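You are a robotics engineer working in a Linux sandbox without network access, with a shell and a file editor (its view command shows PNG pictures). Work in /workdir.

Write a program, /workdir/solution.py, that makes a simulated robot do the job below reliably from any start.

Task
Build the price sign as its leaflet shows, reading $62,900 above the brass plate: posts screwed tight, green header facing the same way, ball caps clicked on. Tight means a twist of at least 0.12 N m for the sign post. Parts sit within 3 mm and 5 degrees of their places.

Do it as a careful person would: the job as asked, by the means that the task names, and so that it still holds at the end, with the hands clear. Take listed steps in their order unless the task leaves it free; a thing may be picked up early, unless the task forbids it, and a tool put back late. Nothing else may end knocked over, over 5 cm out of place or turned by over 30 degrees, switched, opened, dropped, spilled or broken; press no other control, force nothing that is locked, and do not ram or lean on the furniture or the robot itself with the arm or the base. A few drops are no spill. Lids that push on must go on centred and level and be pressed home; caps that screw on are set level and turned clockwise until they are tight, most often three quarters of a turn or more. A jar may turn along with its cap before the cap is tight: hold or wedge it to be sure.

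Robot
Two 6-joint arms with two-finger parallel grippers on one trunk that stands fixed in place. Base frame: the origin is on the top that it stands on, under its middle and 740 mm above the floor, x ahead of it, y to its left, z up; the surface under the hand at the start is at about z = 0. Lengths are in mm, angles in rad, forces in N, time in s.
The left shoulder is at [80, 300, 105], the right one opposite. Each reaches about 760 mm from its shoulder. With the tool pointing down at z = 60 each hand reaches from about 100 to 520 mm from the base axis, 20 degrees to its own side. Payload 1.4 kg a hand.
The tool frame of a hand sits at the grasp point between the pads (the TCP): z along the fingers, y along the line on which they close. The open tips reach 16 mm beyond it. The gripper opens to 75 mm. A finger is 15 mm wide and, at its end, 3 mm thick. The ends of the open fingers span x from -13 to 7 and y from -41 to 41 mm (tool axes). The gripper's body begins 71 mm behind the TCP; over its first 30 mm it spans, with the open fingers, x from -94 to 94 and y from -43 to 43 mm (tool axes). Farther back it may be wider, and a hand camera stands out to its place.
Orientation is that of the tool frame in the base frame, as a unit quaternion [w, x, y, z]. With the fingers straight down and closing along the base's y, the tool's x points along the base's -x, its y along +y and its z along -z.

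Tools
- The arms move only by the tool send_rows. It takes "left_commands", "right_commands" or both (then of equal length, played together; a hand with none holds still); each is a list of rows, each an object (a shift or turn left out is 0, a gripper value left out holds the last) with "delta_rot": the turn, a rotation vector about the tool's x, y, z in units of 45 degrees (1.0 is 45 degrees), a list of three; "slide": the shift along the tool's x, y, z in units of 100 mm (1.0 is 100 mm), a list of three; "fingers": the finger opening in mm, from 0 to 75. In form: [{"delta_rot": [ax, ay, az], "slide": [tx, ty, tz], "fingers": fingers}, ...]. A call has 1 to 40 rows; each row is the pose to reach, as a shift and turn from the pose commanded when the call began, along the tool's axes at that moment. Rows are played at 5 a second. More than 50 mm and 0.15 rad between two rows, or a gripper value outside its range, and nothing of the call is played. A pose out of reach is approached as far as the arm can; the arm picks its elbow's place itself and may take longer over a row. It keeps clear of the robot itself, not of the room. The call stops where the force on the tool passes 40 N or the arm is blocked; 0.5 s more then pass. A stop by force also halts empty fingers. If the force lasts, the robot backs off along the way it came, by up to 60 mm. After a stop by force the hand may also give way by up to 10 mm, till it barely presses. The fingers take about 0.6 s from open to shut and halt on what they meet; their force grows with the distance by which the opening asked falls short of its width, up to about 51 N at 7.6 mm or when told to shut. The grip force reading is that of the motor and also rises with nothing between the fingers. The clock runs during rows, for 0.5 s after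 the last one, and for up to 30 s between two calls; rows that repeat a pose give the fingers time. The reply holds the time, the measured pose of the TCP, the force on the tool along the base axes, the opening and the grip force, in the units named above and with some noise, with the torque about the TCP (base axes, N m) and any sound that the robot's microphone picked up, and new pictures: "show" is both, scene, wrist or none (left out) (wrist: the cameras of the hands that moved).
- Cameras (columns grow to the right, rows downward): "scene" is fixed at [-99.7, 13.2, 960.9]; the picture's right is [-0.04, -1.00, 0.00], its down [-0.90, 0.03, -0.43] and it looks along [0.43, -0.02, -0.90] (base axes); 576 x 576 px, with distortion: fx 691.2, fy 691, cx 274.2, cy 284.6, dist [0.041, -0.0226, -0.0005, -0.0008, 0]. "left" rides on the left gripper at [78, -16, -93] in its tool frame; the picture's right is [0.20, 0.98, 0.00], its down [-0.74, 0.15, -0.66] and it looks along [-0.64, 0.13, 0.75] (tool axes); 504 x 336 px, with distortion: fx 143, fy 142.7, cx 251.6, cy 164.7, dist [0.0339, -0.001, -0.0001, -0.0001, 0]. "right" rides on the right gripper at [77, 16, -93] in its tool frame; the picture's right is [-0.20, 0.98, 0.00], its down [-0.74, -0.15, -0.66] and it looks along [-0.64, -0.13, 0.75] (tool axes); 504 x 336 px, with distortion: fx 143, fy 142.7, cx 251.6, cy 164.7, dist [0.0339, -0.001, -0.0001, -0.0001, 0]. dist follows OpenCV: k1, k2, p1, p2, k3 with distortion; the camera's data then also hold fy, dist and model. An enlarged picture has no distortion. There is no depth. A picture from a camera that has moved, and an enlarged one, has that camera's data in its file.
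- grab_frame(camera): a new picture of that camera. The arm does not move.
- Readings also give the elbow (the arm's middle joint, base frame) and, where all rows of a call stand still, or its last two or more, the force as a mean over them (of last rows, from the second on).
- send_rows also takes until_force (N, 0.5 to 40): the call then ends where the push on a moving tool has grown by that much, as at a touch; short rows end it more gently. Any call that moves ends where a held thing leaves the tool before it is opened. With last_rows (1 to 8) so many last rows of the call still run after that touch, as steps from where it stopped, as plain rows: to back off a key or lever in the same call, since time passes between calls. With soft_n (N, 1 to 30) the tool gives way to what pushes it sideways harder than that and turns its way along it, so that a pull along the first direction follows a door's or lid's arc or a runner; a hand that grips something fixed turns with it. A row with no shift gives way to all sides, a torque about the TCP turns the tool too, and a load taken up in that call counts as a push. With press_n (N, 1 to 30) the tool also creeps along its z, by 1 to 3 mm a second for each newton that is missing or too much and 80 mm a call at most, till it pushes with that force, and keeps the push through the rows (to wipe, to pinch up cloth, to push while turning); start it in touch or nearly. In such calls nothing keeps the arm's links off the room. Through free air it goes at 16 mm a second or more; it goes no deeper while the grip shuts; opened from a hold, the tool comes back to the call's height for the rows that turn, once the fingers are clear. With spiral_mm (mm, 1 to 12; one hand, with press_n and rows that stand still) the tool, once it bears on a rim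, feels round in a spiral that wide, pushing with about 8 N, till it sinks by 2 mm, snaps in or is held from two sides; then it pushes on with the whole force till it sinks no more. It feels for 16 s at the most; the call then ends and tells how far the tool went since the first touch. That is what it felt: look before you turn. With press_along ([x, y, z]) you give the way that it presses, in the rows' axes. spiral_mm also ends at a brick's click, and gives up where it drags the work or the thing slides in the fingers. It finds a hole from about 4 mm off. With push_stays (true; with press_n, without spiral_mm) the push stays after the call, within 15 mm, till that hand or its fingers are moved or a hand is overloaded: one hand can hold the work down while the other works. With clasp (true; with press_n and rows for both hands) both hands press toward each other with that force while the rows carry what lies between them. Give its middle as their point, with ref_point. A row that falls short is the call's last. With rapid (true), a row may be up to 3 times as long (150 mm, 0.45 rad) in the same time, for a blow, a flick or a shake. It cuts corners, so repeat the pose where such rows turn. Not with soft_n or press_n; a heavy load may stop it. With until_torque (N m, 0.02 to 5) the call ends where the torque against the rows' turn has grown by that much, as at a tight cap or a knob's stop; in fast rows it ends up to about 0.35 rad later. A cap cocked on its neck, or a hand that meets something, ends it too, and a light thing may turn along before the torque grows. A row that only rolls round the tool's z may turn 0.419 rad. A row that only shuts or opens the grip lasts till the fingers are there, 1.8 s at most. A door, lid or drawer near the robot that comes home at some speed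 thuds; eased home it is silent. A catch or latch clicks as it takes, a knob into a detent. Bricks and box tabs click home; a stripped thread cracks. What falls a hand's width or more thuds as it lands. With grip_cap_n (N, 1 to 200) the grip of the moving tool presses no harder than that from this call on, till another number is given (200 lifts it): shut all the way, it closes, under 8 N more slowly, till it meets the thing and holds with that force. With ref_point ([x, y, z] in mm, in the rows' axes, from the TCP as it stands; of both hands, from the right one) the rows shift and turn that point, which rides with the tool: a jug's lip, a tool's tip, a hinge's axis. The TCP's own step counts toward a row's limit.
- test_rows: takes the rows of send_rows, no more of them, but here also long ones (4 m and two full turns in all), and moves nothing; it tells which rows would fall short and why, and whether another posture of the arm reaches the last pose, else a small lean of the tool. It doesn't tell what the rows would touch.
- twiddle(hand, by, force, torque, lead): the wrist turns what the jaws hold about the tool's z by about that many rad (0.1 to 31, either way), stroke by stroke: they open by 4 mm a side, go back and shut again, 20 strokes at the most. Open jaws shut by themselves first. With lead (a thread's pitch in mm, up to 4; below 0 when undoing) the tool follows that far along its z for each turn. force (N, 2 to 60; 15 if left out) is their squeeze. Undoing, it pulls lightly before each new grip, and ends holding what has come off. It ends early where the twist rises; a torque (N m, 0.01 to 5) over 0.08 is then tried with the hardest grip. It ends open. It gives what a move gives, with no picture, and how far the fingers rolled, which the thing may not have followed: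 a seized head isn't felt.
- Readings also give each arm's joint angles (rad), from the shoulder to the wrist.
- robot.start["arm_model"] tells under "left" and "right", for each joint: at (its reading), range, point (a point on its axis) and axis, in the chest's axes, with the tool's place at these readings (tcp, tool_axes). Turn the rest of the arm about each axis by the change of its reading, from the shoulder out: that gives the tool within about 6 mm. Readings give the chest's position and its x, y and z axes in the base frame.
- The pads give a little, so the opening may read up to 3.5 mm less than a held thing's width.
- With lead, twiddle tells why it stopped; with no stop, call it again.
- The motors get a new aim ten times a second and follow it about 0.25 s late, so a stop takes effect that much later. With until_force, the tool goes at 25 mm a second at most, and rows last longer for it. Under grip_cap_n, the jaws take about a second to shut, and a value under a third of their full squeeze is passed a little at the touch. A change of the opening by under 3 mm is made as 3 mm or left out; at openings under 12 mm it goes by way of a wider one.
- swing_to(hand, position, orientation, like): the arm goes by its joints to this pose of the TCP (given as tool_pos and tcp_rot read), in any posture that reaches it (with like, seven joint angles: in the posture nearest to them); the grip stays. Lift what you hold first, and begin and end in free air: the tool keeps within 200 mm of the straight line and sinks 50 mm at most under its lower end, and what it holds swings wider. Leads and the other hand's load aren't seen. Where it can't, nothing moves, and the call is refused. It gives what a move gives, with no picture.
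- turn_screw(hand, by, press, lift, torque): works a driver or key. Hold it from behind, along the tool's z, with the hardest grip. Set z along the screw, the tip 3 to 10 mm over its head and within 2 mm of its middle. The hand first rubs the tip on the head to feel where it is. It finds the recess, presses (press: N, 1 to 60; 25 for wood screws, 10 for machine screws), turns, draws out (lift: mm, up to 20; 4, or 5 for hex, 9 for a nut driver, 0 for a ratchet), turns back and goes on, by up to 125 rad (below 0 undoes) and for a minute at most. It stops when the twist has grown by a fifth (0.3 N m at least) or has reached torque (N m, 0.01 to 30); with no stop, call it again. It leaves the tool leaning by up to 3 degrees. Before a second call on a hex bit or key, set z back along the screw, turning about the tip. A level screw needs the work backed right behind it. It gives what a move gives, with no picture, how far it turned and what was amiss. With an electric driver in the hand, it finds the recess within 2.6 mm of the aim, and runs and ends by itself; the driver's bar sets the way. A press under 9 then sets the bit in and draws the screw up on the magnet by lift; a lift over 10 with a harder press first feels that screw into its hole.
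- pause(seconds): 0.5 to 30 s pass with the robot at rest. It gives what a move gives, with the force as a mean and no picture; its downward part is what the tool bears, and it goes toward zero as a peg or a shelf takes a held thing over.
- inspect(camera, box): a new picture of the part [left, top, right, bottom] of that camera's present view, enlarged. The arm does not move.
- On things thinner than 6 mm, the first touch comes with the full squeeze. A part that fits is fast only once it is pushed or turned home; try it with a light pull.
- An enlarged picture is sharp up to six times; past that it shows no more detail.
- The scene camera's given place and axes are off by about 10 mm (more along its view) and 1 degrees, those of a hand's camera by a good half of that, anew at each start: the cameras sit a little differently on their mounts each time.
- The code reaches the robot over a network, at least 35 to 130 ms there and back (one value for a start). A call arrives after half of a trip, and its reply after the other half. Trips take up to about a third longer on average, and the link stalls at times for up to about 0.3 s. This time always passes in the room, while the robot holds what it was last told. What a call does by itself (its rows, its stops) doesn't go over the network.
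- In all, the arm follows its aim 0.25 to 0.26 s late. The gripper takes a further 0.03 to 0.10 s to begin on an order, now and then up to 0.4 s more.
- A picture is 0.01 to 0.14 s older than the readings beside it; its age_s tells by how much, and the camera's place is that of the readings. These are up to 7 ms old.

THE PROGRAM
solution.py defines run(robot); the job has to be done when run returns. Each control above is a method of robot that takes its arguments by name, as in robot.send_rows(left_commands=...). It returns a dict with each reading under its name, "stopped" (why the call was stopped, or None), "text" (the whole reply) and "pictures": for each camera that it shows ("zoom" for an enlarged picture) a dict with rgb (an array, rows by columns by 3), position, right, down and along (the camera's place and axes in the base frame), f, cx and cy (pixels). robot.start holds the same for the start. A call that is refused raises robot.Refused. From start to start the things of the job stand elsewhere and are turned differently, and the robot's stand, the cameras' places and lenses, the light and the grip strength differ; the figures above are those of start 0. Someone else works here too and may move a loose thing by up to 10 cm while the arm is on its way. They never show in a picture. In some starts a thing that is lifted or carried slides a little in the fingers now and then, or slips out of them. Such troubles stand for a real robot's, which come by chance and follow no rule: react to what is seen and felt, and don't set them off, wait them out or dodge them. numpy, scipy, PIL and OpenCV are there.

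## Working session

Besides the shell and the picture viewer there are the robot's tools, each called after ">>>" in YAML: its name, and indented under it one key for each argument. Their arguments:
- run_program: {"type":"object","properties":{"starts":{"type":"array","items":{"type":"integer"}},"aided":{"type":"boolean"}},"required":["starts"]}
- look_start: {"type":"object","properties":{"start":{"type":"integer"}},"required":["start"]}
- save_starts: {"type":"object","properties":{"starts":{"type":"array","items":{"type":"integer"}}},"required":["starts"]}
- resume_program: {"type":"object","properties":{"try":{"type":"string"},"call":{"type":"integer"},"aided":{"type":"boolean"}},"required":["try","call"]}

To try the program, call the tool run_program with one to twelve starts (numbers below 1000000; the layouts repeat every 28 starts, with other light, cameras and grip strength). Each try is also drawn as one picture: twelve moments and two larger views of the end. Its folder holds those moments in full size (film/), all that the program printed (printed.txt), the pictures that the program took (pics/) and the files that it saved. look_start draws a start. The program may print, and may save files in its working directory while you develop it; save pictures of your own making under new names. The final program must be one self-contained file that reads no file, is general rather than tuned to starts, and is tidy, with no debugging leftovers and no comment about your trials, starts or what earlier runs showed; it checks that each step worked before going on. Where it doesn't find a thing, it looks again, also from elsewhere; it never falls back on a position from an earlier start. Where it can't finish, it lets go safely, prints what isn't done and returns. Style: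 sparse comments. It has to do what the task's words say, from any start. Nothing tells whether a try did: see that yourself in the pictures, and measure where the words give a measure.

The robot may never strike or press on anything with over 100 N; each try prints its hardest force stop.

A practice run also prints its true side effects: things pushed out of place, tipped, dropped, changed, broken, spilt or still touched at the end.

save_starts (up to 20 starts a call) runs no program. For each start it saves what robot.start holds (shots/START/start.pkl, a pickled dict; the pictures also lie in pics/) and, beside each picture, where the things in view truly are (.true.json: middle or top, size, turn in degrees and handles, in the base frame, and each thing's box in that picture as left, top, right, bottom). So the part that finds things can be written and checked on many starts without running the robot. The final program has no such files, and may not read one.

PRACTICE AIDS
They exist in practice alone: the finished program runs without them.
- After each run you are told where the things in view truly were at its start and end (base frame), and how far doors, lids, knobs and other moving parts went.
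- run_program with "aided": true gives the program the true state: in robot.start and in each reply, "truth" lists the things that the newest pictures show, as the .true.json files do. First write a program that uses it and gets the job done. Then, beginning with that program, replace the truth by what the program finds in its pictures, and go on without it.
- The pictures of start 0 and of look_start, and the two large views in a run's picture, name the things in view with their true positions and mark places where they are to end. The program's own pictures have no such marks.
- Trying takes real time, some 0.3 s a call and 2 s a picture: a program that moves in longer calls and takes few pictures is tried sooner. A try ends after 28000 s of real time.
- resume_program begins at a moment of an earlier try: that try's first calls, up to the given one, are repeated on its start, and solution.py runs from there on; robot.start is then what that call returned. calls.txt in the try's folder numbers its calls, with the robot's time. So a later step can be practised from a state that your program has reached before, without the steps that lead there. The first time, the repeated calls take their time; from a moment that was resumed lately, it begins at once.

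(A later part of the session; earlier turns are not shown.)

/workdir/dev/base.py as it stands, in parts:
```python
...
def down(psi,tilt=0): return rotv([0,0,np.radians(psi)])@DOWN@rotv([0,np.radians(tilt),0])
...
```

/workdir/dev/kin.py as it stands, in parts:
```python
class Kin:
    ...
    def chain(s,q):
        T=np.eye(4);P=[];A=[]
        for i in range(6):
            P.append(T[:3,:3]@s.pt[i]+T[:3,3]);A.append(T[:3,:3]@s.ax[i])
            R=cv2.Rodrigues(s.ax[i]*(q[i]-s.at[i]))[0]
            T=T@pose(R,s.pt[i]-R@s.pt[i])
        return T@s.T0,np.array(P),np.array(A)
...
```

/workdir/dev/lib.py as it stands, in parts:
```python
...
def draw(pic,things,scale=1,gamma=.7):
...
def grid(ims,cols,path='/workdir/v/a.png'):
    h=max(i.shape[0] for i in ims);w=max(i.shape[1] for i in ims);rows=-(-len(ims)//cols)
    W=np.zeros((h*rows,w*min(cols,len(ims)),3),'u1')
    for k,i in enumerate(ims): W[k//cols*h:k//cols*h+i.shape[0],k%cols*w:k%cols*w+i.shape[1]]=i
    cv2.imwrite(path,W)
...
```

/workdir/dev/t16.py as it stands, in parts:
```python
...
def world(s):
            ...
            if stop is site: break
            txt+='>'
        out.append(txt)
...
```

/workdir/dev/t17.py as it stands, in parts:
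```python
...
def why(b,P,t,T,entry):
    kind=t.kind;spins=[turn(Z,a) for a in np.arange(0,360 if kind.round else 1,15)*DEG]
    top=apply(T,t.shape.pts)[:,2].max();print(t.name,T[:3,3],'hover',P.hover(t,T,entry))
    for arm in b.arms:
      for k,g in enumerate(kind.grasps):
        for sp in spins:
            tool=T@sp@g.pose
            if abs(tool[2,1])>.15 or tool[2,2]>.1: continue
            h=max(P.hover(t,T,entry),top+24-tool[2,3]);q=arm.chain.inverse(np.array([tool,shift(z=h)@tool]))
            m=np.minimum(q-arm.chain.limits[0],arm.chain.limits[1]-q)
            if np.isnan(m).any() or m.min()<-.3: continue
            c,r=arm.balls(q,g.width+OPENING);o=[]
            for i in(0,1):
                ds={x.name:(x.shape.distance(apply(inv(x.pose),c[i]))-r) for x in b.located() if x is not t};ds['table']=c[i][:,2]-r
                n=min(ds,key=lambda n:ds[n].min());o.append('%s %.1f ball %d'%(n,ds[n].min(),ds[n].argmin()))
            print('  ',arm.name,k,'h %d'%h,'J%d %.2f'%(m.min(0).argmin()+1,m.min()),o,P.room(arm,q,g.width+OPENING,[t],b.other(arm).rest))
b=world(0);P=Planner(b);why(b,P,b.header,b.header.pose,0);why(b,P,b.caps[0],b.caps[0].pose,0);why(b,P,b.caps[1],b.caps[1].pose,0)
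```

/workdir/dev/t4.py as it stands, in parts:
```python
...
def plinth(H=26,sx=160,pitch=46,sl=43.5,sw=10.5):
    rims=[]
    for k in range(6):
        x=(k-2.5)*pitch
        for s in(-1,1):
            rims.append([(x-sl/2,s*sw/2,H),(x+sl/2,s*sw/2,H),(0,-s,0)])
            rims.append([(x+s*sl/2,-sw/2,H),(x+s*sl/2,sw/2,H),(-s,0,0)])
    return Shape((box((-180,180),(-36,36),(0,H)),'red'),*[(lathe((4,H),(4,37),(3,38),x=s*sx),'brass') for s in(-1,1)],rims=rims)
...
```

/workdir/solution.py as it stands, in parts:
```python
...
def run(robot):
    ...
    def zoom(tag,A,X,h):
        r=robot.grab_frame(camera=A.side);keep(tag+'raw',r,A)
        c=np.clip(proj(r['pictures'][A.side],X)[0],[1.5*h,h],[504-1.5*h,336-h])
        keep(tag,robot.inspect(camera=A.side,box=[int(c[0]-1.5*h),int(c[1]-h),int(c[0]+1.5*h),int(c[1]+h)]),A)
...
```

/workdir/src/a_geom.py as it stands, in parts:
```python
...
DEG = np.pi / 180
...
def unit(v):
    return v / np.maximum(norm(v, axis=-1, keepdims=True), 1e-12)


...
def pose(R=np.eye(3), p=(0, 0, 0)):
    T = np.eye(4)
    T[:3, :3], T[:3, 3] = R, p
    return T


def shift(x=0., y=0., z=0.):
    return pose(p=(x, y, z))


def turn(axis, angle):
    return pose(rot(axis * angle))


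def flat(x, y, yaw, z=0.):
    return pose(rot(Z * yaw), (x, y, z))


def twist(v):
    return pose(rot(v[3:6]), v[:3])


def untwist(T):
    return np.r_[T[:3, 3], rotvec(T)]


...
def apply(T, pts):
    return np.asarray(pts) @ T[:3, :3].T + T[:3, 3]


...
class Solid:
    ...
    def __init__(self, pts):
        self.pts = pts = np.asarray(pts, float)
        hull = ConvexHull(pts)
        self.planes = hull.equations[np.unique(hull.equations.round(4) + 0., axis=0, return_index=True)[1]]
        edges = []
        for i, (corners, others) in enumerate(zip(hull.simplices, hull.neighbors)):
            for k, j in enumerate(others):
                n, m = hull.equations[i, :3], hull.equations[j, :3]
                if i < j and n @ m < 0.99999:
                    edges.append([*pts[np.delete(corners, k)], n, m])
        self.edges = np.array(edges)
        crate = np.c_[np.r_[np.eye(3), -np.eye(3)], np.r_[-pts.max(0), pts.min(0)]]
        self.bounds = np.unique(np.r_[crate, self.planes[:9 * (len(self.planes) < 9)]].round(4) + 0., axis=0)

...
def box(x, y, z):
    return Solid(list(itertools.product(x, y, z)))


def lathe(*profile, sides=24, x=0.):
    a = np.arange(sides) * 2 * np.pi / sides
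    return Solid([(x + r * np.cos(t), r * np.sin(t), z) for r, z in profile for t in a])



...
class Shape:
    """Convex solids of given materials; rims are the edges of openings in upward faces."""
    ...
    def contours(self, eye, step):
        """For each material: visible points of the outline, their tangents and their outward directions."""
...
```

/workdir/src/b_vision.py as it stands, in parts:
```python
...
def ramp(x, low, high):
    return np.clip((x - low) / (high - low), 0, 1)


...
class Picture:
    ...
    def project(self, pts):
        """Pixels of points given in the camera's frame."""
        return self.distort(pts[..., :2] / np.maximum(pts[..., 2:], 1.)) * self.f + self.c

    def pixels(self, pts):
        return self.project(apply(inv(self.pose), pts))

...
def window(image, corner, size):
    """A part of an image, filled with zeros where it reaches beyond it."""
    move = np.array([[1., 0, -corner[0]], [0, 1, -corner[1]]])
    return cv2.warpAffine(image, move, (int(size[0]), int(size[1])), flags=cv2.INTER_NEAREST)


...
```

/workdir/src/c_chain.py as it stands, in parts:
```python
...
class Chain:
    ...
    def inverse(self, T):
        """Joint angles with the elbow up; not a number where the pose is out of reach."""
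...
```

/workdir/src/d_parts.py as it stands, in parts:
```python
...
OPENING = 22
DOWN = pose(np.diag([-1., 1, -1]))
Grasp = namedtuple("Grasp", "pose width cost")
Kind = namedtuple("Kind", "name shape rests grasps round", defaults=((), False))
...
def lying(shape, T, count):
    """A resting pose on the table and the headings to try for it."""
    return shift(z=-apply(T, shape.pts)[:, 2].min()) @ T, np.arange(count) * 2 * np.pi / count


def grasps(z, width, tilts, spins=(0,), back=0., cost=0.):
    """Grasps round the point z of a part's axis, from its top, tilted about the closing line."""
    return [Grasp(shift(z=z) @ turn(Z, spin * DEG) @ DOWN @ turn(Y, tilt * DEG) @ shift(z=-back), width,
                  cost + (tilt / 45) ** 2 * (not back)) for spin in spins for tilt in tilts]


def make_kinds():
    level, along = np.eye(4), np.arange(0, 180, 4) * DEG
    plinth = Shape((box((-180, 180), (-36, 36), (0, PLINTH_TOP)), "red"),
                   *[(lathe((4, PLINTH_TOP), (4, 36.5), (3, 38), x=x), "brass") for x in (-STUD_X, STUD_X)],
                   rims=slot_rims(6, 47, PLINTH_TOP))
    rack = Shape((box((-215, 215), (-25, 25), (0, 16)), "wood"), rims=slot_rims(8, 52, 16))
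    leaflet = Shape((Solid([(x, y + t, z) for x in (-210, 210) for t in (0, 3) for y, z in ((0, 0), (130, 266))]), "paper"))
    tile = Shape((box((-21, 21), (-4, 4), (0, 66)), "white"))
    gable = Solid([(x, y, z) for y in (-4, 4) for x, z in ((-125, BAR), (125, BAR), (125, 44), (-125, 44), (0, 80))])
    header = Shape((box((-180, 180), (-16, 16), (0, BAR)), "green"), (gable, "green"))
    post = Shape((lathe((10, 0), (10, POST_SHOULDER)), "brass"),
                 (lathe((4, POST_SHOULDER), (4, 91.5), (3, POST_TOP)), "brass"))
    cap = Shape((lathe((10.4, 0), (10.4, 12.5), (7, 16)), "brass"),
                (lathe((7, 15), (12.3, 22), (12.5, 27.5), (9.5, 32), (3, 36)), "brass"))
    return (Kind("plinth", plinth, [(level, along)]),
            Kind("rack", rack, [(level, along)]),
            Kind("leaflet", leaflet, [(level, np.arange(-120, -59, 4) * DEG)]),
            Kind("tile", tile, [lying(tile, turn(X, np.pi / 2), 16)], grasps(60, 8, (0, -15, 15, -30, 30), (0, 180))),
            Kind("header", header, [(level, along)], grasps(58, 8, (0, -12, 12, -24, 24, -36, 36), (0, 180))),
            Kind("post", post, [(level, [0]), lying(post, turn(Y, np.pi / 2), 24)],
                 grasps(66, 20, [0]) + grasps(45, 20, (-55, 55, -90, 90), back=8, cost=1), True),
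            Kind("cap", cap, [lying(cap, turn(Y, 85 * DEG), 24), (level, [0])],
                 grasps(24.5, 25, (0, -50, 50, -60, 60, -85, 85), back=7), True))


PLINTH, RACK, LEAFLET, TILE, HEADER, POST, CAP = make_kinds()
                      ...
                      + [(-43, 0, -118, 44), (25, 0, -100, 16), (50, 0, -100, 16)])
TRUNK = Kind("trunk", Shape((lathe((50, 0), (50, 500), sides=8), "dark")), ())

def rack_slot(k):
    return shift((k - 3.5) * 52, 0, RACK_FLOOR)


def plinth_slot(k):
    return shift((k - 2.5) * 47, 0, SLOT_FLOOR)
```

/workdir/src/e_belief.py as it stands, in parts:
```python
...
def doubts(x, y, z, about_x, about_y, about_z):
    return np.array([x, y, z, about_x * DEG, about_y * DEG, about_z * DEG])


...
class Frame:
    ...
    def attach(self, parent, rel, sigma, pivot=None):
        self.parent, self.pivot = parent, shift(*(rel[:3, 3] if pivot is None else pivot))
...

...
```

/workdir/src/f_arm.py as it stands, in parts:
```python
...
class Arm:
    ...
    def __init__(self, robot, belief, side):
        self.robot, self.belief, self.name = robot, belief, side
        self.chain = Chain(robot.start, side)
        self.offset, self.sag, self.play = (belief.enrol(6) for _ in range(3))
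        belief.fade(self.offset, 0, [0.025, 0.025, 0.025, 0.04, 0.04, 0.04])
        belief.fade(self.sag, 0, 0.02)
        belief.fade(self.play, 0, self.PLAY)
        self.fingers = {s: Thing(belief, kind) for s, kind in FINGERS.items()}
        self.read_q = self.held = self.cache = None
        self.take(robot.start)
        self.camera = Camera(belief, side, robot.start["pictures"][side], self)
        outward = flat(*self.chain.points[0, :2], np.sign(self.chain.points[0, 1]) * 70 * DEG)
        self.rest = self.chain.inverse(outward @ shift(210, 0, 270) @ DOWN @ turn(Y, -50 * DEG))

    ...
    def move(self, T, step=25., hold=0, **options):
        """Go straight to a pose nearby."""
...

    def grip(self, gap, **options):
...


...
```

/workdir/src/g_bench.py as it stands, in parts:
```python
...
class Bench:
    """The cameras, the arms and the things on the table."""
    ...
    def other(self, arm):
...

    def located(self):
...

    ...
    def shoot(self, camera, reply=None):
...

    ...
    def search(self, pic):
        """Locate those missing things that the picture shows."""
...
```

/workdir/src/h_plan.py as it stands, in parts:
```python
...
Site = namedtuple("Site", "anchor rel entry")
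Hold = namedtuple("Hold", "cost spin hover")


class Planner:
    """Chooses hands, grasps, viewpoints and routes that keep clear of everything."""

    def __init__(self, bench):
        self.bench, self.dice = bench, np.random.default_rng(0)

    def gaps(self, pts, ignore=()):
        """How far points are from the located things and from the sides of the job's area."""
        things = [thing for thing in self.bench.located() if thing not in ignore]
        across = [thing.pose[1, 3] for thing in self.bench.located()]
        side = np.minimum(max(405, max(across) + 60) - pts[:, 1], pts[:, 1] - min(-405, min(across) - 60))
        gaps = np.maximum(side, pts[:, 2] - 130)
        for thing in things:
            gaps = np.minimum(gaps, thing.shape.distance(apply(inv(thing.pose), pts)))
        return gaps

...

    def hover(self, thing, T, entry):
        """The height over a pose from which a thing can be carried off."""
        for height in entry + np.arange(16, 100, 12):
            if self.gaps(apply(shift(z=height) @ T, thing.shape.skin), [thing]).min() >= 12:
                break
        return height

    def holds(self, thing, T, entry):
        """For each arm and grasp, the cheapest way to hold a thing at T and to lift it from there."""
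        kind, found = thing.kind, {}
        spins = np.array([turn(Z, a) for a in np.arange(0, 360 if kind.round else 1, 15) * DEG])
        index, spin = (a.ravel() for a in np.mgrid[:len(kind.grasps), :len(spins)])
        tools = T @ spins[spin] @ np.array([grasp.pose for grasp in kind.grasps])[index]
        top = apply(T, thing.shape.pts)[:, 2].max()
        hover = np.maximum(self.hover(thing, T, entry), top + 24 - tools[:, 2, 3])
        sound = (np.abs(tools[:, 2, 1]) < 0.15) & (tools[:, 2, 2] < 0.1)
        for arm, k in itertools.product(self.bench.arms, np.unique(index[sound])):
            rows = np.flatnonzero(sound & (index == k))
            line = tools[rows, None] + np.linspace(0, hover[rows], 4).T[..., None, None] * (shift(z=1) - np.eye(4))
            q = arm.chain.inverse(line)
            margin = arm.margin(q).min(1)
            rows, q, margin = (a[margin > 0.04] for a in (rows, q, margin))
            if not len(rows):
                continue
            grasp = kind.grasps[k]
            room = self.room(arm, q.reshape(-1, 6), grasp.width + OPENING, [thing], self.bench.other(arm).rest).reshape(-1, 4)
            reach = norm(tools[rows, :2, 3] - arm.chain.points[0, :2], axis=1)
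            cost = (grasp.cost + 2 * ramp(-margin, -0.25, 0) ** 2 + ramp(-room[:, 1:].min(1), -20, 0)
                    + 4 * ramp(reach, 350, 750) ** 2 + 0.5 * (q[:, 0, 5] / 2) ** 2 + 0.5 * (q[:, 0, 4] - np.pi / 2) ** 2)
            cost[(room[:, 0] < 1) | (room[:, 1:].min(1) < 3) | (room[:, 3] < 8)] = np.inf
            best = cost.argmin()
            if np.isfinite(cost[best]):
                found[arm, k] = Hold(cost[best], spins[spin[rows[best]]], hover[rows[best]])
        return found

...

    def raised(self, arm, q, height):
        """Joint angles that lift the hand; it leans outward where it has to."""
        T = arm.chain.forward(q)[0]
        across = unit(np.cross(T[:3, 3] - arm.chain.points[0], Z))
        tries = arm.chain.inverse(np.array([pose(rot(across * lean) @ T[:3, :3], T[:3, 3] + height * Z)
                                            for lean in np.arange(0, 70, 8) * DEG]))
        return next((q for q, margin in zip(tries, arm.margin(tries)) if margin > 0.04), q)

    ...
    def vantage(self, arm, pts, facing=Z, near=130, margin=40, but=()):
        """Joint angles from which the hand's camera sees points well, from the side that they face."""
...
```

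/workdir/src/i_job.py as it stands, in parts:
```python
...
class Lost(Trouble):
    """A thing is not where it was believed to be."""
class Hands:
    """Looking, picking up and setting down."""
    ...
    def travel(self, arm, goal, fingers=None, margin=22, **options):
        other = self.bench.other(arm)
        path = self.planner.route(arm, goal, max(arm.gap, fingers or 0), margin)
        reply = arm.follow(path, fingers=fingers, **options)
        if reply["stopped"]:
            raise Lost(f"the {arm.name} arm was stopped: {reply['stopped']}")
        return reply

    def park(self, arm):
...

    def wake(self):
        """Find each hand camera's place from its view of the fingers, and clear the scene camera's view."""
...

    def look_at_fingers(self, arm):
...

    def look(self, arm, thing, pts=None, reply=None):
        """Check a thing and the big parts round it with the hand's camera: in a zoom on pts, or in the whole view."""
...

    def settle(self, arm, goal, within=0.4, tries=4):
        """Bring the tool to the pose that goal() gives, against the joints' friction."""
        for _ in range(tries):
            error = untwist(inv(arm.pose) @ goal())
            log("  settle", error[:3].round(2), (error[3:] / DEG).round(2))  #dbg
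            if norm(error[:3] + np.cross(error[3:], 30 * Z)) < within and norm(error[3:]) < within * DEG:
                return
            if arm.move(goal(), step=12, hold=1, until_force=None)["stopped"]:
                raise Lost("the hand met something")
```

```bash
cd /workdir; python3 - <<'E'
s=open('/workdir/src/h_plan.py').read()
a=s.index("    def holds(");b=s.index("    def raised(")
s=s[:a]+'''    @staticmethod
    def strain(arm, tools):
        """Joint angles for tool poses, and a cost that grows toward the joints' limits and with the reach."""
        q = arm.chain.inverse(tools)
        margin, reach = arm.margin(q), norm(tools[..., :2, 3] - arm.chain.points[0, :2], axis=-1)
        cost = (2 * ramp(-margin, -0.25, 0) ** 2 + 4 * ramp(reach, 350, 750) ** 2
                + 0.5 * (q[..., 5] / 2) ** 2 + 0.5 * (q[..., 4] - np.pi / 2) ** 2)
        return q, np.where(margin > 0.04, cost, np.inf)

    def holds(self, thing, T, entry):
        """For each arm and grasp, the cheapest way to hold a thing at T and to lift it from there."""
        found, least, top = {}, self.hover(thing, T, entry), apply(T, thing.shape.pts)[:, 2].max()
        for arm, (k, grasp) in itertools.product(self.bench.arms, enumerate(thing.kind.grasps)):
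            spins = level_spins(thing.kind, T, grasp)
            if not len(spins):
                continue
            tools = T @ spins @ grasp.pose
            hover = np.maximum(least, top + 24 - tools[:, 2, 3])
            q, cost = self.strain(arm, tools[:, None] + np.linspace(0, hover, 4).T[..., None, None] * UP)
            cost = grasp.cost + cost.max(1)
            rows = np.flatnonzero(np.isfinite(cost))
            if not len(rows):
                continue
            room = self.room(arm, q[rows].reshape(-1, 6), grasp.width + OPENING, [thing], self.bench.other(arm).rest)
            room = room.reshape(-1, 4)
            cost[rows] += np.where((room > [1, 3, 3, 8]).all(1), ramp(-room[:, 1:].min(1), -20, 0), np.inf)
            best = cost.argmin()
            if np.isfinite(cost[best]):
                found[arm, k] = Hold(cost[best], spins[best], hover[best])
        return found

    def relays(self, thing, starts, ends):
        """Sites where a thing held in one of the ways starts can be set down and be taken in one of the ways ends."""
        bench, kind, sites = self.bench, thing.kind, []
        if kind is TILE:
            taken = [tile.rel[0, 3] for tile in bench.tiles if tile.parent is bench.rack and tile is not thing]
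            sites = [(0, Site(bench.rack, rack_slot(k), 11)) for k in range(8)
                     if all(abs(rack_slot(k)[0, 3] - x) > 20 for x in taken)]
        places = np.array([shift(x, y) for x in range(120, 481, 30) for y in range(-330, 331, 30)])
        wanted, rated = (25 if kind is HEADER else 60), []
        for rest, yaws in kind.rests if kind is CAP else kind.rests[:1]:
            for yaw in np.arange(0, 360 if len(yaws) > 1 else 1, 15 if kind is HEADER else 30) * DEG:
                stance = turn(Z, yaw) @ rest
                skin = apply(stance, thing.shape.skin[::3])
                free = self.gaps((places[:, None, :3, 3] + skin).reshape(-1, 3), [thing]).reshape(len(places), -1).min(1)
                spots, costs = places[free > 14] @ stance, {}
                for arm, k in {*starts, *ends}:
                    tools = spots[:, None] @ level_spins(kind, stance, kind.grasps[k], 45) @ kind.grasps[k].pose
                    costs[arm, k] = kind.grasps[k].cost + self.strain(arm, tools)[1].min(1, initial=np.inf)
                total = (np.min([starts[key] + costs[key] for key in starts], 0) + 3 * ramp(-free[free > 14], -wanted, 0)
                         + np.min([ends[key].cost + costs[key] for key in ends], 0))
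                rated += [(total[k], 3 * ramp(-free[free > 14][k], -wanted, 0), spots[k]) for k in np.argsort(total)[:3]]
        rated.sort(key=lambda entry: entry[0])
        return sites + [(cramped + 3 * (kind is TILE), Site(bench.belief, T, 0)) for _, cramped, T in rated[:16]]

    def onward(self, thing, site, starts):
        """The cheapest of the given holds to go on with, and the site and hold that it leads to next."""
        def at(site):
            return self.holds(thing, site.anchor.pose @ site.rel, site.entry)

        ends = at(site)
        plans = [(starts[key] + ends[key].cost, key, site, ends[key]) for key in starts if key in ends]
        if starts and ends and min((plan[0] for plan in plans), default=np.inf) > 6 + min(starts.values()):
            for extra, relay in self.relays(thing, starts, ends):
                there = at(relay)
                rest = min((there[key].cost + ends[key].cost for key in there if key in ends), default=np.inf)
                plans += [(starts[key] + there[key].cost + rest + extra + 3, key, relay, there[key])
                          for key in starts if key in there]
        return min((plan for plan in plans if np.isfinite(plan[0])), key=lambda plan: plan[0], default=None)

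'''+s[b:]
s=s.replace('''Hold = namedtuple("Hold", "cost spin hover")
''','''Hold = namedtuple("Hold", "cost spin hover")
UP = shift(z=1) - np.eye(4)


def level_spins(kind, T, grasp, step=15):
    """The turns of a round part about its axis that leave the closing line level and the fingers pointing down."""
    spins = np.array([turn(Z, angle) for angle in np.arange(0, 360 if kind.round else 1, step) * DEG])
    tools = T @ spins @ grasp.pose
    return spins[(np.abs(tools[:, 2, 1]) < 0.15) & (tools[:, 2, 2] < -0.05)]
''')
s=s.replace("gaps = np.maximum(side, pts[:, 2] - 130)","gaps = np.minimum(np.maximum(side, pts[:, 2] - 75), np.maximum(side + 110, pts[:, 2] - 170))")
open('/workdir/src/h_plan.py','w').write(s)
s=open('/workdir/src/d_parts.py').read()
s=s.replace('''Kind("tile", tile, [lying(tile, turn(X, np.pi / 2), 16)], grasps''','''Kind("tile", tile, [(level, along[::3]), lying(tile, turn(X, np.pi / 2), 16)],
                 grasps''')
open('/workdir/src/d_parts.py','w').write(s)
s=open('/workdir/dev/t16.py').read()
s=s.replace("txt+='>'","txt+='>' if stop.anchor is b.rack else '>>'")
open('/workdir/dev/t16.py','w').write(s)
E
python3 dev/t16.py 2>&1 | tail -40
```

```text
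[array([-1.22, -0.69,  1.87,  1.09,  1.57, -0.  ]), array([-1.22, -0.69,  1.87,  1.09,  1.57, -0.  ])] [[ 60.   299.9   64.2 ]
 [ 66.83 318.7  105.1 ]
 [  9.26 160.17 308.21]
 [ 78.53 350.79 458.13]
 [106.55 427.91 440.84]
 [107.07 429.54 387.91]]
0 0s tR6=1.2 tR8=1.5 tL3=1.5 tL1=0.9 tL3=1.5 tR6=1.8 pL0=0.5 pR0=1.1 hR10=1.4 cL1=1.1 cFAIL(0,4)
1 3s tR0=1.4 tR8=7.8>R0 tR8=8.4>>R1 tL5=3.2 tL5=1.8 tL3=6.7>L5 pL1=2.8 pR1=2.8 hL3=7.3>>R3 cFAIL(0,9) cFAIL(0,4)
2 0s tR6=1.0 tL1=1.4 tR6=0.9 tL1=0.6 tL1=0.7 tR6=0.7 pL0=0.6 pR0=0.5 hL3=1.2 cL5=2.4 cFAIL(0,9)
3 1s tR6=2.0 tL3=1.8 tR6=1.1 tL1=1.2 tL1=0.4 tR6=1.3 pL0=0.9 pR0=0.6 hR10=1.1 cL5=4.5>>L1 cR5=2.4
4 0s tR6=1.2 tL1=1.6 tL3=1.5 tL1=1.3 tL3=1.6 tR6=1.7 pL0=0.6 pR0=0.7 hR10=1.4 cL3=0.9 cR4=1.5
5 1s tR6=0.9 tL1=1.4 tR6=1.5 tL1=1.1 tL3=1.6 tR6=0.9 pL0=0.6 pR0=0.8 hL3=1.3 cFAIL(0,8) cFAIL(0,8)
6 2s tR6=1.1 tL1=1.0 tL3=1.8 tL1=5.9>R8 tL1=7.1>R8 tFAIL(5,0) pL0=1.4 pR0=1.0 hL5=3.3 cL3=1.1 cR4=5.3>>R1
7 0s tR6=1.0 tL1=1.1 tR6=0.8 tL1=0.6 tL1=0.8 tR6=0.8 pL0=0.5 pR0=1.0 hR10=1.1 cFAIL(0,9) cR5=2.1
8 4s tR2=0.8 tR8=7.6>R0 tR6=6.4>R0 tL7=7.8>>L6 tL6=1.1 tL3=6.0>L6 pL1=4.1 pR0=1.7 hR10=7.3>>R11 cL1=2.8 cR5=4.9>>R3
9 5s tR0=1.1 tL1=8.8>>L6 tR6=7.9>>R1 tL7=7.5>>L6 tL6=1.2 tL3=5.8>L2 pL1=3.0 pR1=3.1 hR2=4.9>>R3 cL5=5.8>>R2 cFAIL(1,8)
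10 1s tR6=0.9 tL3=1.9 tR6=1.3 tL1=1.2 tL1=0.6 tR6=0.7 pL0=0.7 pR0=0.5 hL2=6.1>>L3 cFAIL(0,8) cR5=1.9
11 3s tR0=1.7 tL1=8.0>>L6 tL3=8.7>>L6 tL5=2.7 tL6=1.1 tL3=6.2>L6 pL1=2.8 pR1=3.9 hR10=6.3>>L10 cL1=1.5 cR3=2.8
12 4s tR0=1.8 tR8=8.3>R0 tR8=8.3>>L6 tL7=7.5>>L6 tL6=1.4 tL3=6.6>L6 pL1=2.9 pR1=2.6 hL9=5.5>>L10 cL1=1.8 cR5=4.8>>R1
13 1s tR6=0.8 tL1=0.9 tL1=0.8 tL1=0.6 tL1=0.5 tR6=0.6 pL0=0.7 pR0=0.5 hL7=4.5>>L3 cFAIL(0,8) cR2=1.4
14 1s tR6=1.4 tL1=0.7 tL1=1.2 tL1=0.8 tL3=1.5 tR6=1.4 pL0=0.5 pR0=1.3 hL3=1.3 cL3=0.9 cR5=4.5>>R1
15 2s tR6=0.6 tL1=0.7 tR6=0.7 tL3=1.5 tL3=1.7 tR6=1.0 pL0=0.6 pR0=1.3 hL8=5.4>>L3 cFAIL(0,8) cR5=5.0>>R1
16 1s tR6=1.5 tR8=1.5 tR6=0.6 tL1=0.6 tL1=0.6 tR6=0.7 pL0=0.8 pR0=1.0 hR7=4.9>>R10 cL5=3.1 cR5=2.8
17 1s tR8=2.1 tL1=2.5 tL3=1.6 tL1=0.9 tL1=0.6 tR6=0.8 pL0=0.7 pR0=0.9 hL10=7.2>>L11 cL5=3.0 cR2=1.4
18 2s tR5=7.7>>R6 tR8=1.8 tR6=0.8 tR6=0.7 tR6=0.6 tR6=1.6 pL0=0.5 pR0=1.1 hR1=5.2>>R10 cL3=1.9 cR1=1.3
19 4s tR0=1.7 tL1=7.9>>L6 tR8=8.6>>R1 tL5=3.2 tL2=1.5 tL3=7.0>L2 pL1=3.2 pR1=3.9 hL3=6.3>>R3 cL5=4.9>>L1 cR2=5.0>>L1
20 0s tR6=1.1 tR8=1.3 tR6=0.6 tL3=1.4 tR6=1.4 tR6=1.4 pL1=2.9 pR0=0.8 hR10=1.2 cL1=1.1 cR5=3.1
21 2s tR5=1.2 tR6=1.0 tR6=0.6 tL1=0.6 tR6=0.8 tR6=0.7 pL0=1.1 pR0=1.5 hR1=5.6>>R10 cR6=5.6>>R1 cR6=4.8>>R1
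22 2s tR6=1.1 tL1=1.1 tL1=0.7 tL1=0.8 tL3=1.7 tR6=0.8 pL0=1.5 pR0=1.7 hL2=6.1>>L3 cL3=1.3 cR5=4.3>>R1
23 4s tR0=1.4 tR8=7.6>R0 tR6=7.8>>R1 tL5=2.7 tL6=1.0 tL3=5.8>L6 pL1=2.6 pR1=3.4 hR0=4.3>>R3 cL5=5.2>>L1 cR2=5.1>>L1
24 3s tR0=0.9 tR6=7.2>R1 tR0=2.8 tR6=7.0>R1 tR6=6.4>R1 tR6=6.2>R1 pL1=3.9 pR1=2.4 hL12=2.3 cL1=3.0 cFAIL(0,9)
25 4s tR0=1.2 tL3=8.3>>R1 tR6=7.9>>R1 tL1=7.5>>R1 tL5=2.8 tR8=7.8>L2 pL1=3.3 pR1=3.3 hR3=1.2 cL1=2.0 cL5=5.0>>L1
26 1s tR5=0.9 tR6=0.5 tR6=0.6 tL1=0.9 tR6=1.2 tR6=1.4 pL0=0.6 pR0=0.9 hR10=1.1 cL5=1.7 cR6=5.2>>R1
27 0s tR6=0.9 tL1=1.2 tR6=1.1 tL1=0.7 tL1=0.9 tR6=0.8 pL0=0.6 pR0=0.5 hR10=1.1 cL5=2.1 cR3=1.1
```

```bash
cd /workdir; python3 - <<'E' 2>&1 | tail -70
s=open('dev/t17.py').read();exec(s[:s.index('b=world(0)')].replace("or tool[2,2]>.1","or tool[2,2]>-.05").replace("m.min()<-.3","m.min()<-.1"))
np.random.seed(1)
n=0
for s in range(28):
    b=world(s);P=Planner(b);out=[]
    for c in b.caps:
        if not c.located: continue
        ctr=apply(c.pose,c.shape.centre);bad=[]
        for yaw in range(0,360,30):
            r=CAP.rests[0][0];cc=apply(r,CAP.shape.centre);c.attach(b.belief,flat(*ctr[:2],yaw*DEG)@shift(-cc[0],-cc[1])@r,0)
            if not P.holds(c,c.pose,0):
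                bad.append(yaw)
                if len(bad)==2 and n<5: n+=1;why(b,P,c,c.pose,0)
        out.append((ctr[:2].round().tolist(),len(bad)))
    if any(o[1] for o in out): print('START',s,out)
b=world(6);P=Planner(b);t=b.tiles[5];why(b,P,t,b.plinth.pose@plinth_slot(5),12.5)
E
```

```text
cap [349.03 317.47  10.36] hover 16
   left 1 h 30 J4 0.01 ['table 2.4 ball 0', 'table 33.4 ball 0'] [-47.66 -26.21]
   left 3 h 30 J4 0.15 ['table 2.4 ball 0', 'table 32.8 ball 0'] [-30.95 -12.57]
   left 5 h 29 J4 0.49 ['table 3.5 ball 20', 'table 33.2 ball 20'] [-12.5   14.77]
   left 6 h 29 J6 -0.04 ['table 3.5 ball 0', 'table 33.2 ball 0'] [ 3.5  33.21]
START 0 [([358.0, 333.0], 2), ([173.0, -299.0], 0)]
cap [490.47 188.03  10.36] hover 16
   left 5 h 29 J4 -0.01 ['leaflet -19.2 ball 61', 'leaflet -9.6 ball 16'] [-19.19  -9.56]
START 1 [([506.0, 197.0], 8), ([293.0, -59.0], 0)]
cap [473.03 325.47  10.36] hover 16
   left 5 h 29 J4 0.23 ['table 3.5 ball 0', 'table 33.2 ball 0'] [-12.5    6.78]
   left 6 h 29 J6 -0.06 ['table 3.5 ball 20', 'table 33.2 ball 20'] [ 3.5  33.09]
START 2 [([482.0, 341.0], 2), ([235.0, -221.0], 0)]
cap [ 359.47 -400.03   10.36] hover 16
   right 5 h 29 J4 0.42 ['table 3.5 ball 19', 'table 33.2 ball 19'] [-12.5    2.97]
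START 3 [([449.0, 239.0], 0), ([375.0, -409.0], 2)]
cap [268.97 274.53  10.36] hover 16
   left 0 h 36 J4 0.06 ['table -103.1 ball 61', 'table -67.0 ball 61'] [-103.12  -67.01]
   left 1 h 30 J4 0.53 ['table 2.4 ball 0', 'plinth 22.8 ball 35'] [-1.4   1.61]
   left 2 h 30 J6 0.45 ['table 2.4 ball 20', 'plinth 25.6 ball 49'] [-1.87  1.6 ]
   left 3 h 30 J4 0.54 ['table 2.4 ball 0', 'plinth 27.3 ball 35'] [-2.04  2.09]
   left 4 h 30 J4 0.53 ['table 2.4 ball 20', 'table 32.8 ball 20'] [-2.57  3.43]
   left 5 h 29 J6 0.42 ['table 3.5 ball 20', 'table 33.2 ball 20'] [-3.89  2.11]
   left 6 h 29 J4 0.51 ['table 3.5 ball 0', 'table 33.2 ball 0'] [1.41 3.95]
   right 0 h 36 J4 0.40 ['table -79.0 ball 49', 'table -42.9 ball 49'] [-79.01 -42.9 ]
   right 2 h 30 J4 0.77 ['table 2.5 ball 20', 'plinth 31.4 ball 49'] [-1.86  1.61]
START 4 [([260.0, 259.0], 4), ([158.0, -69.0], 0)]
START 5 [([67.0, 69.0], 11), ([150.0, -10.0], 1)]
START 6 [([268.0, 215.0], 6), ([151.0, -140.0], 0)]
START 7 [([101.0, 75.0], 4), ([407.0, -299.0], 3)]
START 8 [([346.0, 292.0], 1), ([433.0, -319.0], 5)]
START 9 [([438.0, 234.0], 0), ([241.0, -242.0], 3)]
START 10 [([127.0, 63.0], 3), ([483.0, -292.0], 0)]
START 11 [([325.0, 332.0], 4), ([293.0, -211.0], 6)]
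START 13 [([97.0, 66.0], 6), ([48.0, -140.0], 3)]
START 14 [([270.0, 317.0], 0), ([280.0, -326.0], 1)]
START 15 [([64.0, 81.0], 8), ([397.0, -184.0], 0)]
START 17 [([473.0, 310.0], 0), ([341.0, -270.0], 1)]
START 18 [([369.0, 182.0], 1), ([428.0, -384.0], 3)]
START 19 [([350.0, 280.0], 4), ([278.0, -338.0], 3)]
START 21 [([263.0, -5.0], 1), ([220.0, -377.0], 2)]
START 23 [([416.0, 54.0], 0), ([324.0, -229.0], 3)]
START 24 [([126.0, 137.0], 1), ([274.0, -180.0], 3)]
START 26 [([349.0, 245.0], 3), ([220.0, -409.0], 3)]
tile [ 228.9  -289.43   13.5 ] hover 28.5
   right 0 h 30 J4 0.22 ['plinth 28.5 ball 2', 'plinth 49.5 ball 19'] [28.48 49.5 ]
   right 1 h 30 J4 0.18 ['plinth 28.1 ball 2', 'plinth 48.9 ball 1'] [28.07 48.94]
   right 2 h 30 J4 0.22 ['plinth 29.3 ball 4', 'plinth 48.9 ball 0'] [29.34 48.63]
   right 3 h 30 J4 0.07 ['plinth 28.0 ball 0', 'plinth 49.4 ball 1'] [28.02 49.38]
   right 4 h 30 J4 0.19 ['plinth 25.9 ball 4', 'plinth 49.4 ball 0'] [17.47 34.99]
   right 5 h 30 J4 0.24 ['plinth 31.5 ball 0', 'plinth 49.5 ball 0'] [31.5 49.5]
   right 6 h 30 J4 0.22 ['plinth 30.9 ball 20', 'plinth 48.9 ball 20'] [30.94 48.94]
   right 7 h 30 J4 0.21 ['plinth 30.9 ball 19', 'plinth 48.9 ball 19'] [30.94 48.94]
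   right 8 h 30 J4 0.14 ['plinth 31.4 ball 20', 'plinth 49.4 ball 20'] [17. 47.]
   right 9 h 30 J4 0.15 ['plinth 28.0 ball 20', 'plinth 49.4 ball 19'] [28.03 49.38]
```

```bash
cd /workdir; python3 - <<'E' 2>&1 | tail
exec(open('dev/lib.py').read())
ims=[]
class Fake:
    def __init__(s,st): s.start=st
for s in (5,6,13,18):
    st=pickle.load(open(f'shots/{s}/start.pkl','rb'));b=Bench(Fake(st));pic=b.shoot(b.scene,st)
    b.trunk.shape=Shape((lathe((45,0),(45,40)),'dark'),(lathe((22,40),(22,400)),'dark'))
    c=pic.pixels(np.array([0,0,100.])).astype(int);im=draw(pic,[b.trunk],3,.5)
    ims.append(window(im,c*3-200,(400,400)))
d=pickle.load(open('runs/006_start7/data.pkl','rb'))
for i in (0,20):
    x=[x for x in d['D'] if x['tag']=='raw'][i];ims.append(cv2.resize((255*(x['pic']['rgb']/255)**.5).astype('u1')[...,::-1],(600,400))[:,:400] if i==0 else cv2.resize((255*(x['pic']['rgb']/255)**.5).astype('u1')[...,::-1],(600,400))[:,200:])
grid(ims,3)
E
```

```text
(no output)
```

View /workdir/v/a.png

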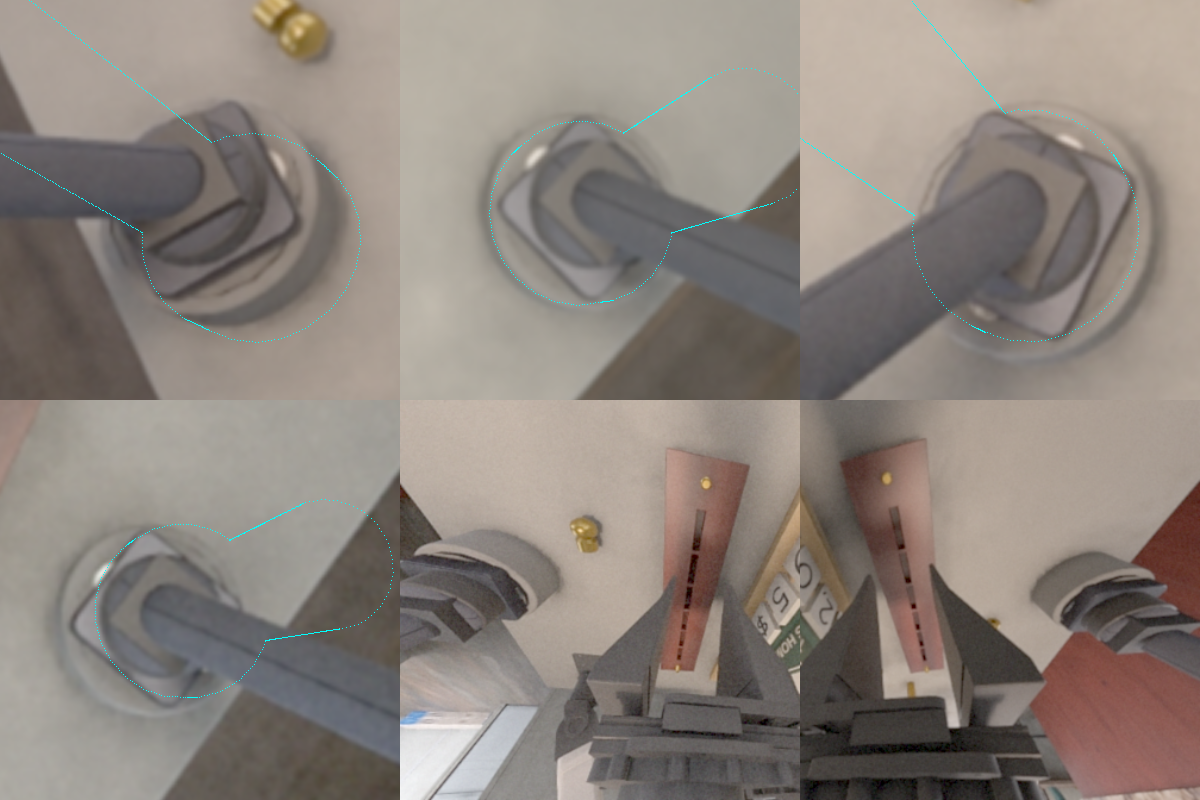

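```bash
cd /workdir; python3 - <<'E'
s=open('/workdir/src/a_geom.py').read()
s=s.replace("np.unique(np.r_[crate, self.planes[:9 * (len(self.planes) < 9)]].round(4) + 0., axis=0)","crate if len(self.planes) > 10 else np.unique(np.r_[crate, self.planes].round(4) + 0., axis=0)")
open('/workdir/src/a_geom.py','w').write(s)
s=open('/workdir/src/d_parts.py').read()
s=s.replace('''Shape((lathe((50, 0), (50, 500), sides=8), "dark")), ())''','''Shape((lathe((52, 0), (52, 95), sides=8), "dark"), (box((-200, 24), (-24, 24), (95, 500)), "dark")), ())''')
s=s.replace('''grasps(24.5, 25, (0, -50, 50, -60, 60, -85, 85), back=7), True))''','''grasps(24.5, 25, (0, -50, 50, -60, 60, -72, 72, -85, 85, -100, 100), back=7) + endwise, True))''')
s=s.replace('''    return (Kind("plinth"''','''    endwise = [Grasp(grasp.pose @ turn(Z, np.pi / 2), 36, 2) for grasp in grasps(18, 36, (-85, 85), back=7)]
    return (Kind("plinth"''')
open('/workdir/src/d_parts.py','w').write(s)
s=open('/workdir/src/f_arm.py').read()
s=s.replace("shift(210, 0, 270) @ DOWN @ turn(Y, -50 * DEG)","shift(270, 0, 260) @ DOWN @ turn(Y, -40 * DEG)")
open('/workdir/src/f_arm.py','w').write(s)
s=open('/workdir/src/h_plan.py').read()
s=s.replace("max(405, max(across) + 60) - pts[:, 1], pts[:, 1] - min(-405, min(across) - 60)","max(420, max(across) + 80) - pts[:, 1], pts[:, 1] - min(-420, min(across) - 80)")
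a=s.index("    def hover(");b=s.index("    @staticmethod")
s=s[:a]+'''    def way_out(self, thing, T, entry):
        """Two shifts from a pose: up and out of its seat, then to where the thing can be carried off."""
        for height, aside in itertools.product(entry + np.arange(16, 100, 12), (0, -24, 24)):
            offset = height * Z + aside * unit(T[:3, 1] * (1, 1, 0))
            if self.gaps(apply(T, thing.shape.skin) + offset, [thing]).min() >= 13:
                break
        return height * Z, offset

'''+s[b:]
s=s.replace('''        found, least, top = {}, self.hover(thing, T, entry), apply(T, thing.shape.pts)[:, 2].max()
''','''        found, out, top = {}, self.way_out(thing, T, entry), apply(T, thing.shape.pts)[:, 2].max()
''')
s=s.replace('''            hover = np.maximum(least, top + 24 - tools[:, 2, 3])
            q, cost = self.strain(arm, tools[:, None] + np.linspace(0, hover, 4).T[..., None, None] * UP)
''','''            above = (top + 28 - tools[0, 2, 3]) * Z
            q, cost = self.strain(arm, np.array([shift(*offset) for offset in (0 * Z, *out, above)]) @ tools[:, None])
''')
s=s.replace("(room > [1, 3, 3, 8])","(room > [1, 3, 6, 6])").replace("Hold(cost[best], spins[best], hover[best])","Hold(cost[best], spins[best], above, out)")
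s=s.replace('''"cost spin hover")
UP = shift(z=1) - np.eye(4)
''','''"cost spin above out")
''')
open('/workdir/src/h_plan.py','w').write(s)
E
python3 dev/t16.py 2>&1 | tail -40 | cut -c1-170 | grep -E "FAIL|array|\[" ; cat > dev/t18.py <<'E'
__name__='x';exec(open('dev/t16.py').read())
for s in range(28):
    b=world(s);P=Planner(b);out=[]
    for p in b.posts: p.parent=None
    b.header.parent=None
    for c in b.caps:
        if not c.located: continue
        ctr=apply(c.pose,c.shape.centre);bad=[]
        for yaw in range(0,360,20):
            r=CAP.rests[0][0];cc=apply(r,CAP.shape.centre);c.attach(b.belief,flat(*ctr[:2],yaw*DEG)@shift(-cc[0],-cc[1])@r,0)
            if not P.holds(c,c.pose,0): bad.append(yaw)
        out.append((ctr[:2].round().tolist(),len(bad)))
    if any(o[1] for o in out): print('START',s,out)
E
python3 dev/t18.py 2>&1 | tail -30
```

```text
[array([-1.22, -0.36,  1.67,  1.13,  1.57, -0.  ]), array([-1.22, -0.36,  1.67,  1.13,  1.57, -0.  ])] [[ 60.   299.9   64.2 ]
 [ 66.84 318.69 105.1 ]
 [ 35.19 231.64 352.32]
 [111.01 440.1  472.33]
 [137.6  513.22 441.05]
 [134.97 506.19 388.64]]
START 1 [([506.0, 197.0], 4), ([293.0, -59.0], 0)]
```

```bash
cd /workdir; python3 - <<'E'
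s=open('/workdir/src/i_job.py').read()
s=s[:s.index("    def settle(")]
s=s.replace("        other = self.bench.other(arm)\n        path","        path")
s+='''    def settle(self, arm, goal, within=0.4, tries=4):
        """Bring the tool to a pose nearby, against the joints' friction."""
        for _ in range(tries):
            error = untwist(inv(arm.pose) @ goal)
            log("  settle", error[:3].round(2), (error[3:] / DEG).round(2))  #dbg
            if norm(error[:3] + np.cross(error[3:], 30 * Z)) < within and norm(error[3:]) < within * DEG:
                return
            if arm.move(goal, step=12, hold=1)["stopped"]:
                raise Lost("the hand met something")

    def pick(self, thing, arm, k, hold):
        bench, grasp = self.bench, thing.kind.grasps[k]
        log("PICK", thing.name, arm.name, k, thing.pose[:3, 3].round(1))  #dbg

        def goal(offset=0 * Z):
            return shift(*offset) @ thing.pose @ hold.spin @ grasp.pose

        self.park(bench.other(arm))
        reply = self.travel(arm, arm.chain.inverse(goal(hold.above)), grasp.width + OPENING, show="wrist")
        self.look(arm, thing, reply=reply)
        self.settle(arm, goal(hold.above), 2, 1)
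        self.look(arm, thing, apply(thing.pose, thing.shape.pts))
        if arm.move(goal(), step=8, until_force=15)["stopped"]:
            raise Lost("the hand met something")
        self.settle(arm, goal(), 0.7, 3)
        self.look(arm, thing, apply(thing.pose, thing.shape.pts))
        self.settle(arm, goal(), 0.7, 3)
        arm.grip(0)
        if not grasp.width - 4.5 < arm.gap < grasp.width + 2:
            raise Lost("the fingers did not close on it")
        thing.attach(arm, squeezed(thing.kind, inv(arm.pose) @ thing.pose @ hold.spin, grasp),
                     doubts(0.7, 0.3, 0.7, 0.5, 1.5, 0.5), 0 * Z)
        arm.held = thing
        start = arm.pose
        arm.move(shift(*hold.out[0]) @ start, step=8)
        if hold.out[1][:2].any():
            arm.move(shift(*hold.out[1]) @ start, step=12)

    def put(self, arm, site, hold, fit):
        bench, thing = self.bench, arm.held
        log("PUT", thing.name, arm.name, (site.anchor.pose @ site.rel)[:3, 3].round(1))  #dbg

        def goal(offset=0 * Z):
            return shift(*offset) @ site.anchor.pose @ site.rel @ hold.spin @ inv(thing.rel)

        def mouth():
            return np.r_[apply(thing.pose, thing.shape.pts), apply(site.anchor.pose @ site.rel, thing.shape.pts)]

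        reply = self.travel(arm, arm.chain.inverse(goal(hold.out[1])), show="wrist")
        self.look(arm, None, reply=reply)
        self.settle(arm, goal(hold.out[1]), 1.5, 2)
        self.settle(arm, goal(hold.out[0]), 1.5, 1)
        self.look(arm, None, mouth())
        near = (site.entry + 3) * Z
        for _ in range(2):
            self.settle(arm, goal(near))
            self.look(arm, None, mouth())
        self.settle(arm, goal(near))
        fit(arm, goal, site)
        width = arm.gap
        thing.attach(site.anchor, site.rel @ hold.spin, IN_SLOT)
        arm.held = None
        arm.grip(width + OPENING)
        arm.move(shift(*hold.above) @ arm.pose, step=12)
        self.look(arm, thing, apply(thing.pose, thing.shape.pts))

    def lower(self, arm, goal, site):
        arm.move(goal(-1.5 * Z), step=2.5, until_force=10)
        log("  depth", untwist(arm.pose @ inv(goal())).round(2), (arm.pose - goal())[:3, 3].round(2))  #dbg

    def bring(self, thing, site, fit):
        for _ in range(3):
            holds = self.planner.holds(thing, thing.pose, 11 * (thing.parent is self.bench.rack))
            _, (arm, k), stop, hold = self.planner.onward(thing, site, {key: h.cost for key, h in holds.items()})
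            self.pick(thing, arm, k, holds[arm, k])
            self.put(arm, stop, hold, fit if stop is site else self.lower)
            if stop is site:
                return


def squeezed(kind, rel, grasp):
    """A part's pose in the tool once the pads have centred it and laid it along themselves."""
    wanted = inv(grasp.pose)
    off = untwist(rel @ inv(wanted))
    return twist(off * [1, 0, 1, 0, 1, 0]) @ wanted
'''
open('/workdir/src/i_job.py','w').write(s)
E
cat > dev/dbg.py <<'E'


import pickle, time, traceback
np.set_printoptions(precision=2, suppress=True, linewidth=200)
_LOG = []
_N = [0]


def log(*a):
    with open("log.txt", "a") as f:
        print(*a, file=f)


def snap(pictures, things, bench):
    for pic in pictures:
        im = (255 * (np.clip(pic.rgb, 0, 255) / 255) ** .7).astype('u1')[..., ::-1].copy()
        C = inv(pic.pose)
        for t in things:
            T = C @ t.pose
            for m, p, _, o in t.shape.contours(inv(T)[:3, 3], 2.):
                q = apply(T, p); q = q[q[:, 2] > 5]
                u = pic.project(q).round().astype(int)
                u = u[(u >= 0).all(1) & (u[:, 0] < im.shape[1]) & (u[:, 1] < im.shape[0])]; im[u[:, 1], u[:, 0]] = (255, 255, 0)
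        cv2.putText(im, str(_N[0]), (3, 16), 0, .55, (0, 255, 255), 2)
        cv2.imwrite("s%03d.jpg" % _N[0], im, [cv2.IMWRITE_JPEG_QUALITY, 92]); log("  snap", _N[0], pic.camera.name); _N[0] += 1


class Recorder:
    def __init__(self, robot):
        self.robot, self.start, self.Refused, self.n = robot, robot.start, robot.Refused, 0
        self.file = open("rec.pkl", "wb"); pickle.dump(robot.start, self.file)

    def __getattr__(self, name):
        def call(**kw):
            self.n += 1
            try:
                r = getattr(self.robot, name)(**kw)
            except self.robot.Refused as e:
                pickle.dump((name, kw, str(e)), self.file); log("REFUSED", name, e); raise
            pickle.dump((name, kw, r), self.file); self.file.flush()
            if name not in ("inspect", "grab_frame"):
                text = r["text"]
                extra = [l for l in text.split("\n") if not l.startswith(("left_", "right_", "clock", "chest"))]
                log("   #%d" % self.n, name, " ".join(extra)[:400])
            return r
        return call
E
cat > build.py <<'E'
import sys,glob,re
src=''.join(open(f).read() for f in sorted(glob.glob('/workdir/src/[a-z]_*.py')))
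if len(sys.argv)>1 and sys.argv[1]=='final':
    src=''.join(l for l in src.splitlines(True) if not l.rstrip().endswith('#dbg'))
else:
    src+=open('/workdir/dev/dbg.py').read()
    for f in sys.argv[1:]: src+='\n\n'+open(f).read()
compile(src,'s','exec');open('/workdir/solution.py','w').write(src);print(len(src.splitlines()),'lines')
E
cat > dev/q1.py <<'E'
def run(robot):
    robot = Recorder(robot)
    H = Hands(robot); b = H.bench; P = H.planner
    try:
        H.wake()
        pic = b.shoot(b.scene); b.search(pic); snap([pic], b.located(), b)
        print([t.name for t in b.things if not t.located])
        for t in (b.plinth, b.rack, b.header):
            if t.pose[1, 0] > 0: t.rest = t.rest @ turn(Z, np.pi)
        for arm, sg in zip(b.arms, (-1, 1)):
            for t, pts, facing in ((b.rack, [(sg * x, -5, z) for x in (0, 215) for z in (15, 70)], -b.rack.pose[:3, 1]),
                           (b.plinth, [(sg * x, -36, z) for x in (-50, 180) for z in (2, 26)], -b.plinth.pose[:3, 1])):
                pts = apply(t.pose, pts)
                q = P.vantage(arm, pts, facing, but=[t] + b.tiles)
                log("VIEW", q)
                if q is None: continue
                r = H.travel(arm, q, 30, margin=40, show="wrist")
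                H.look(arm, b.header, reply=r); H.look(arm, None, pts); H.look_at_fingers(arm)
            H.park(arm)
        for j, k in ((1, 7), (0, 3), (2, 4)):
            H.bring(b.tiles[k], Site(b.plinth, plinth_slot(j), 12.5), H.lower)
    except Exception:
        traceback.print_exc()
E
python3 build.py dev/q1.py
```

```text
1402 lines
```

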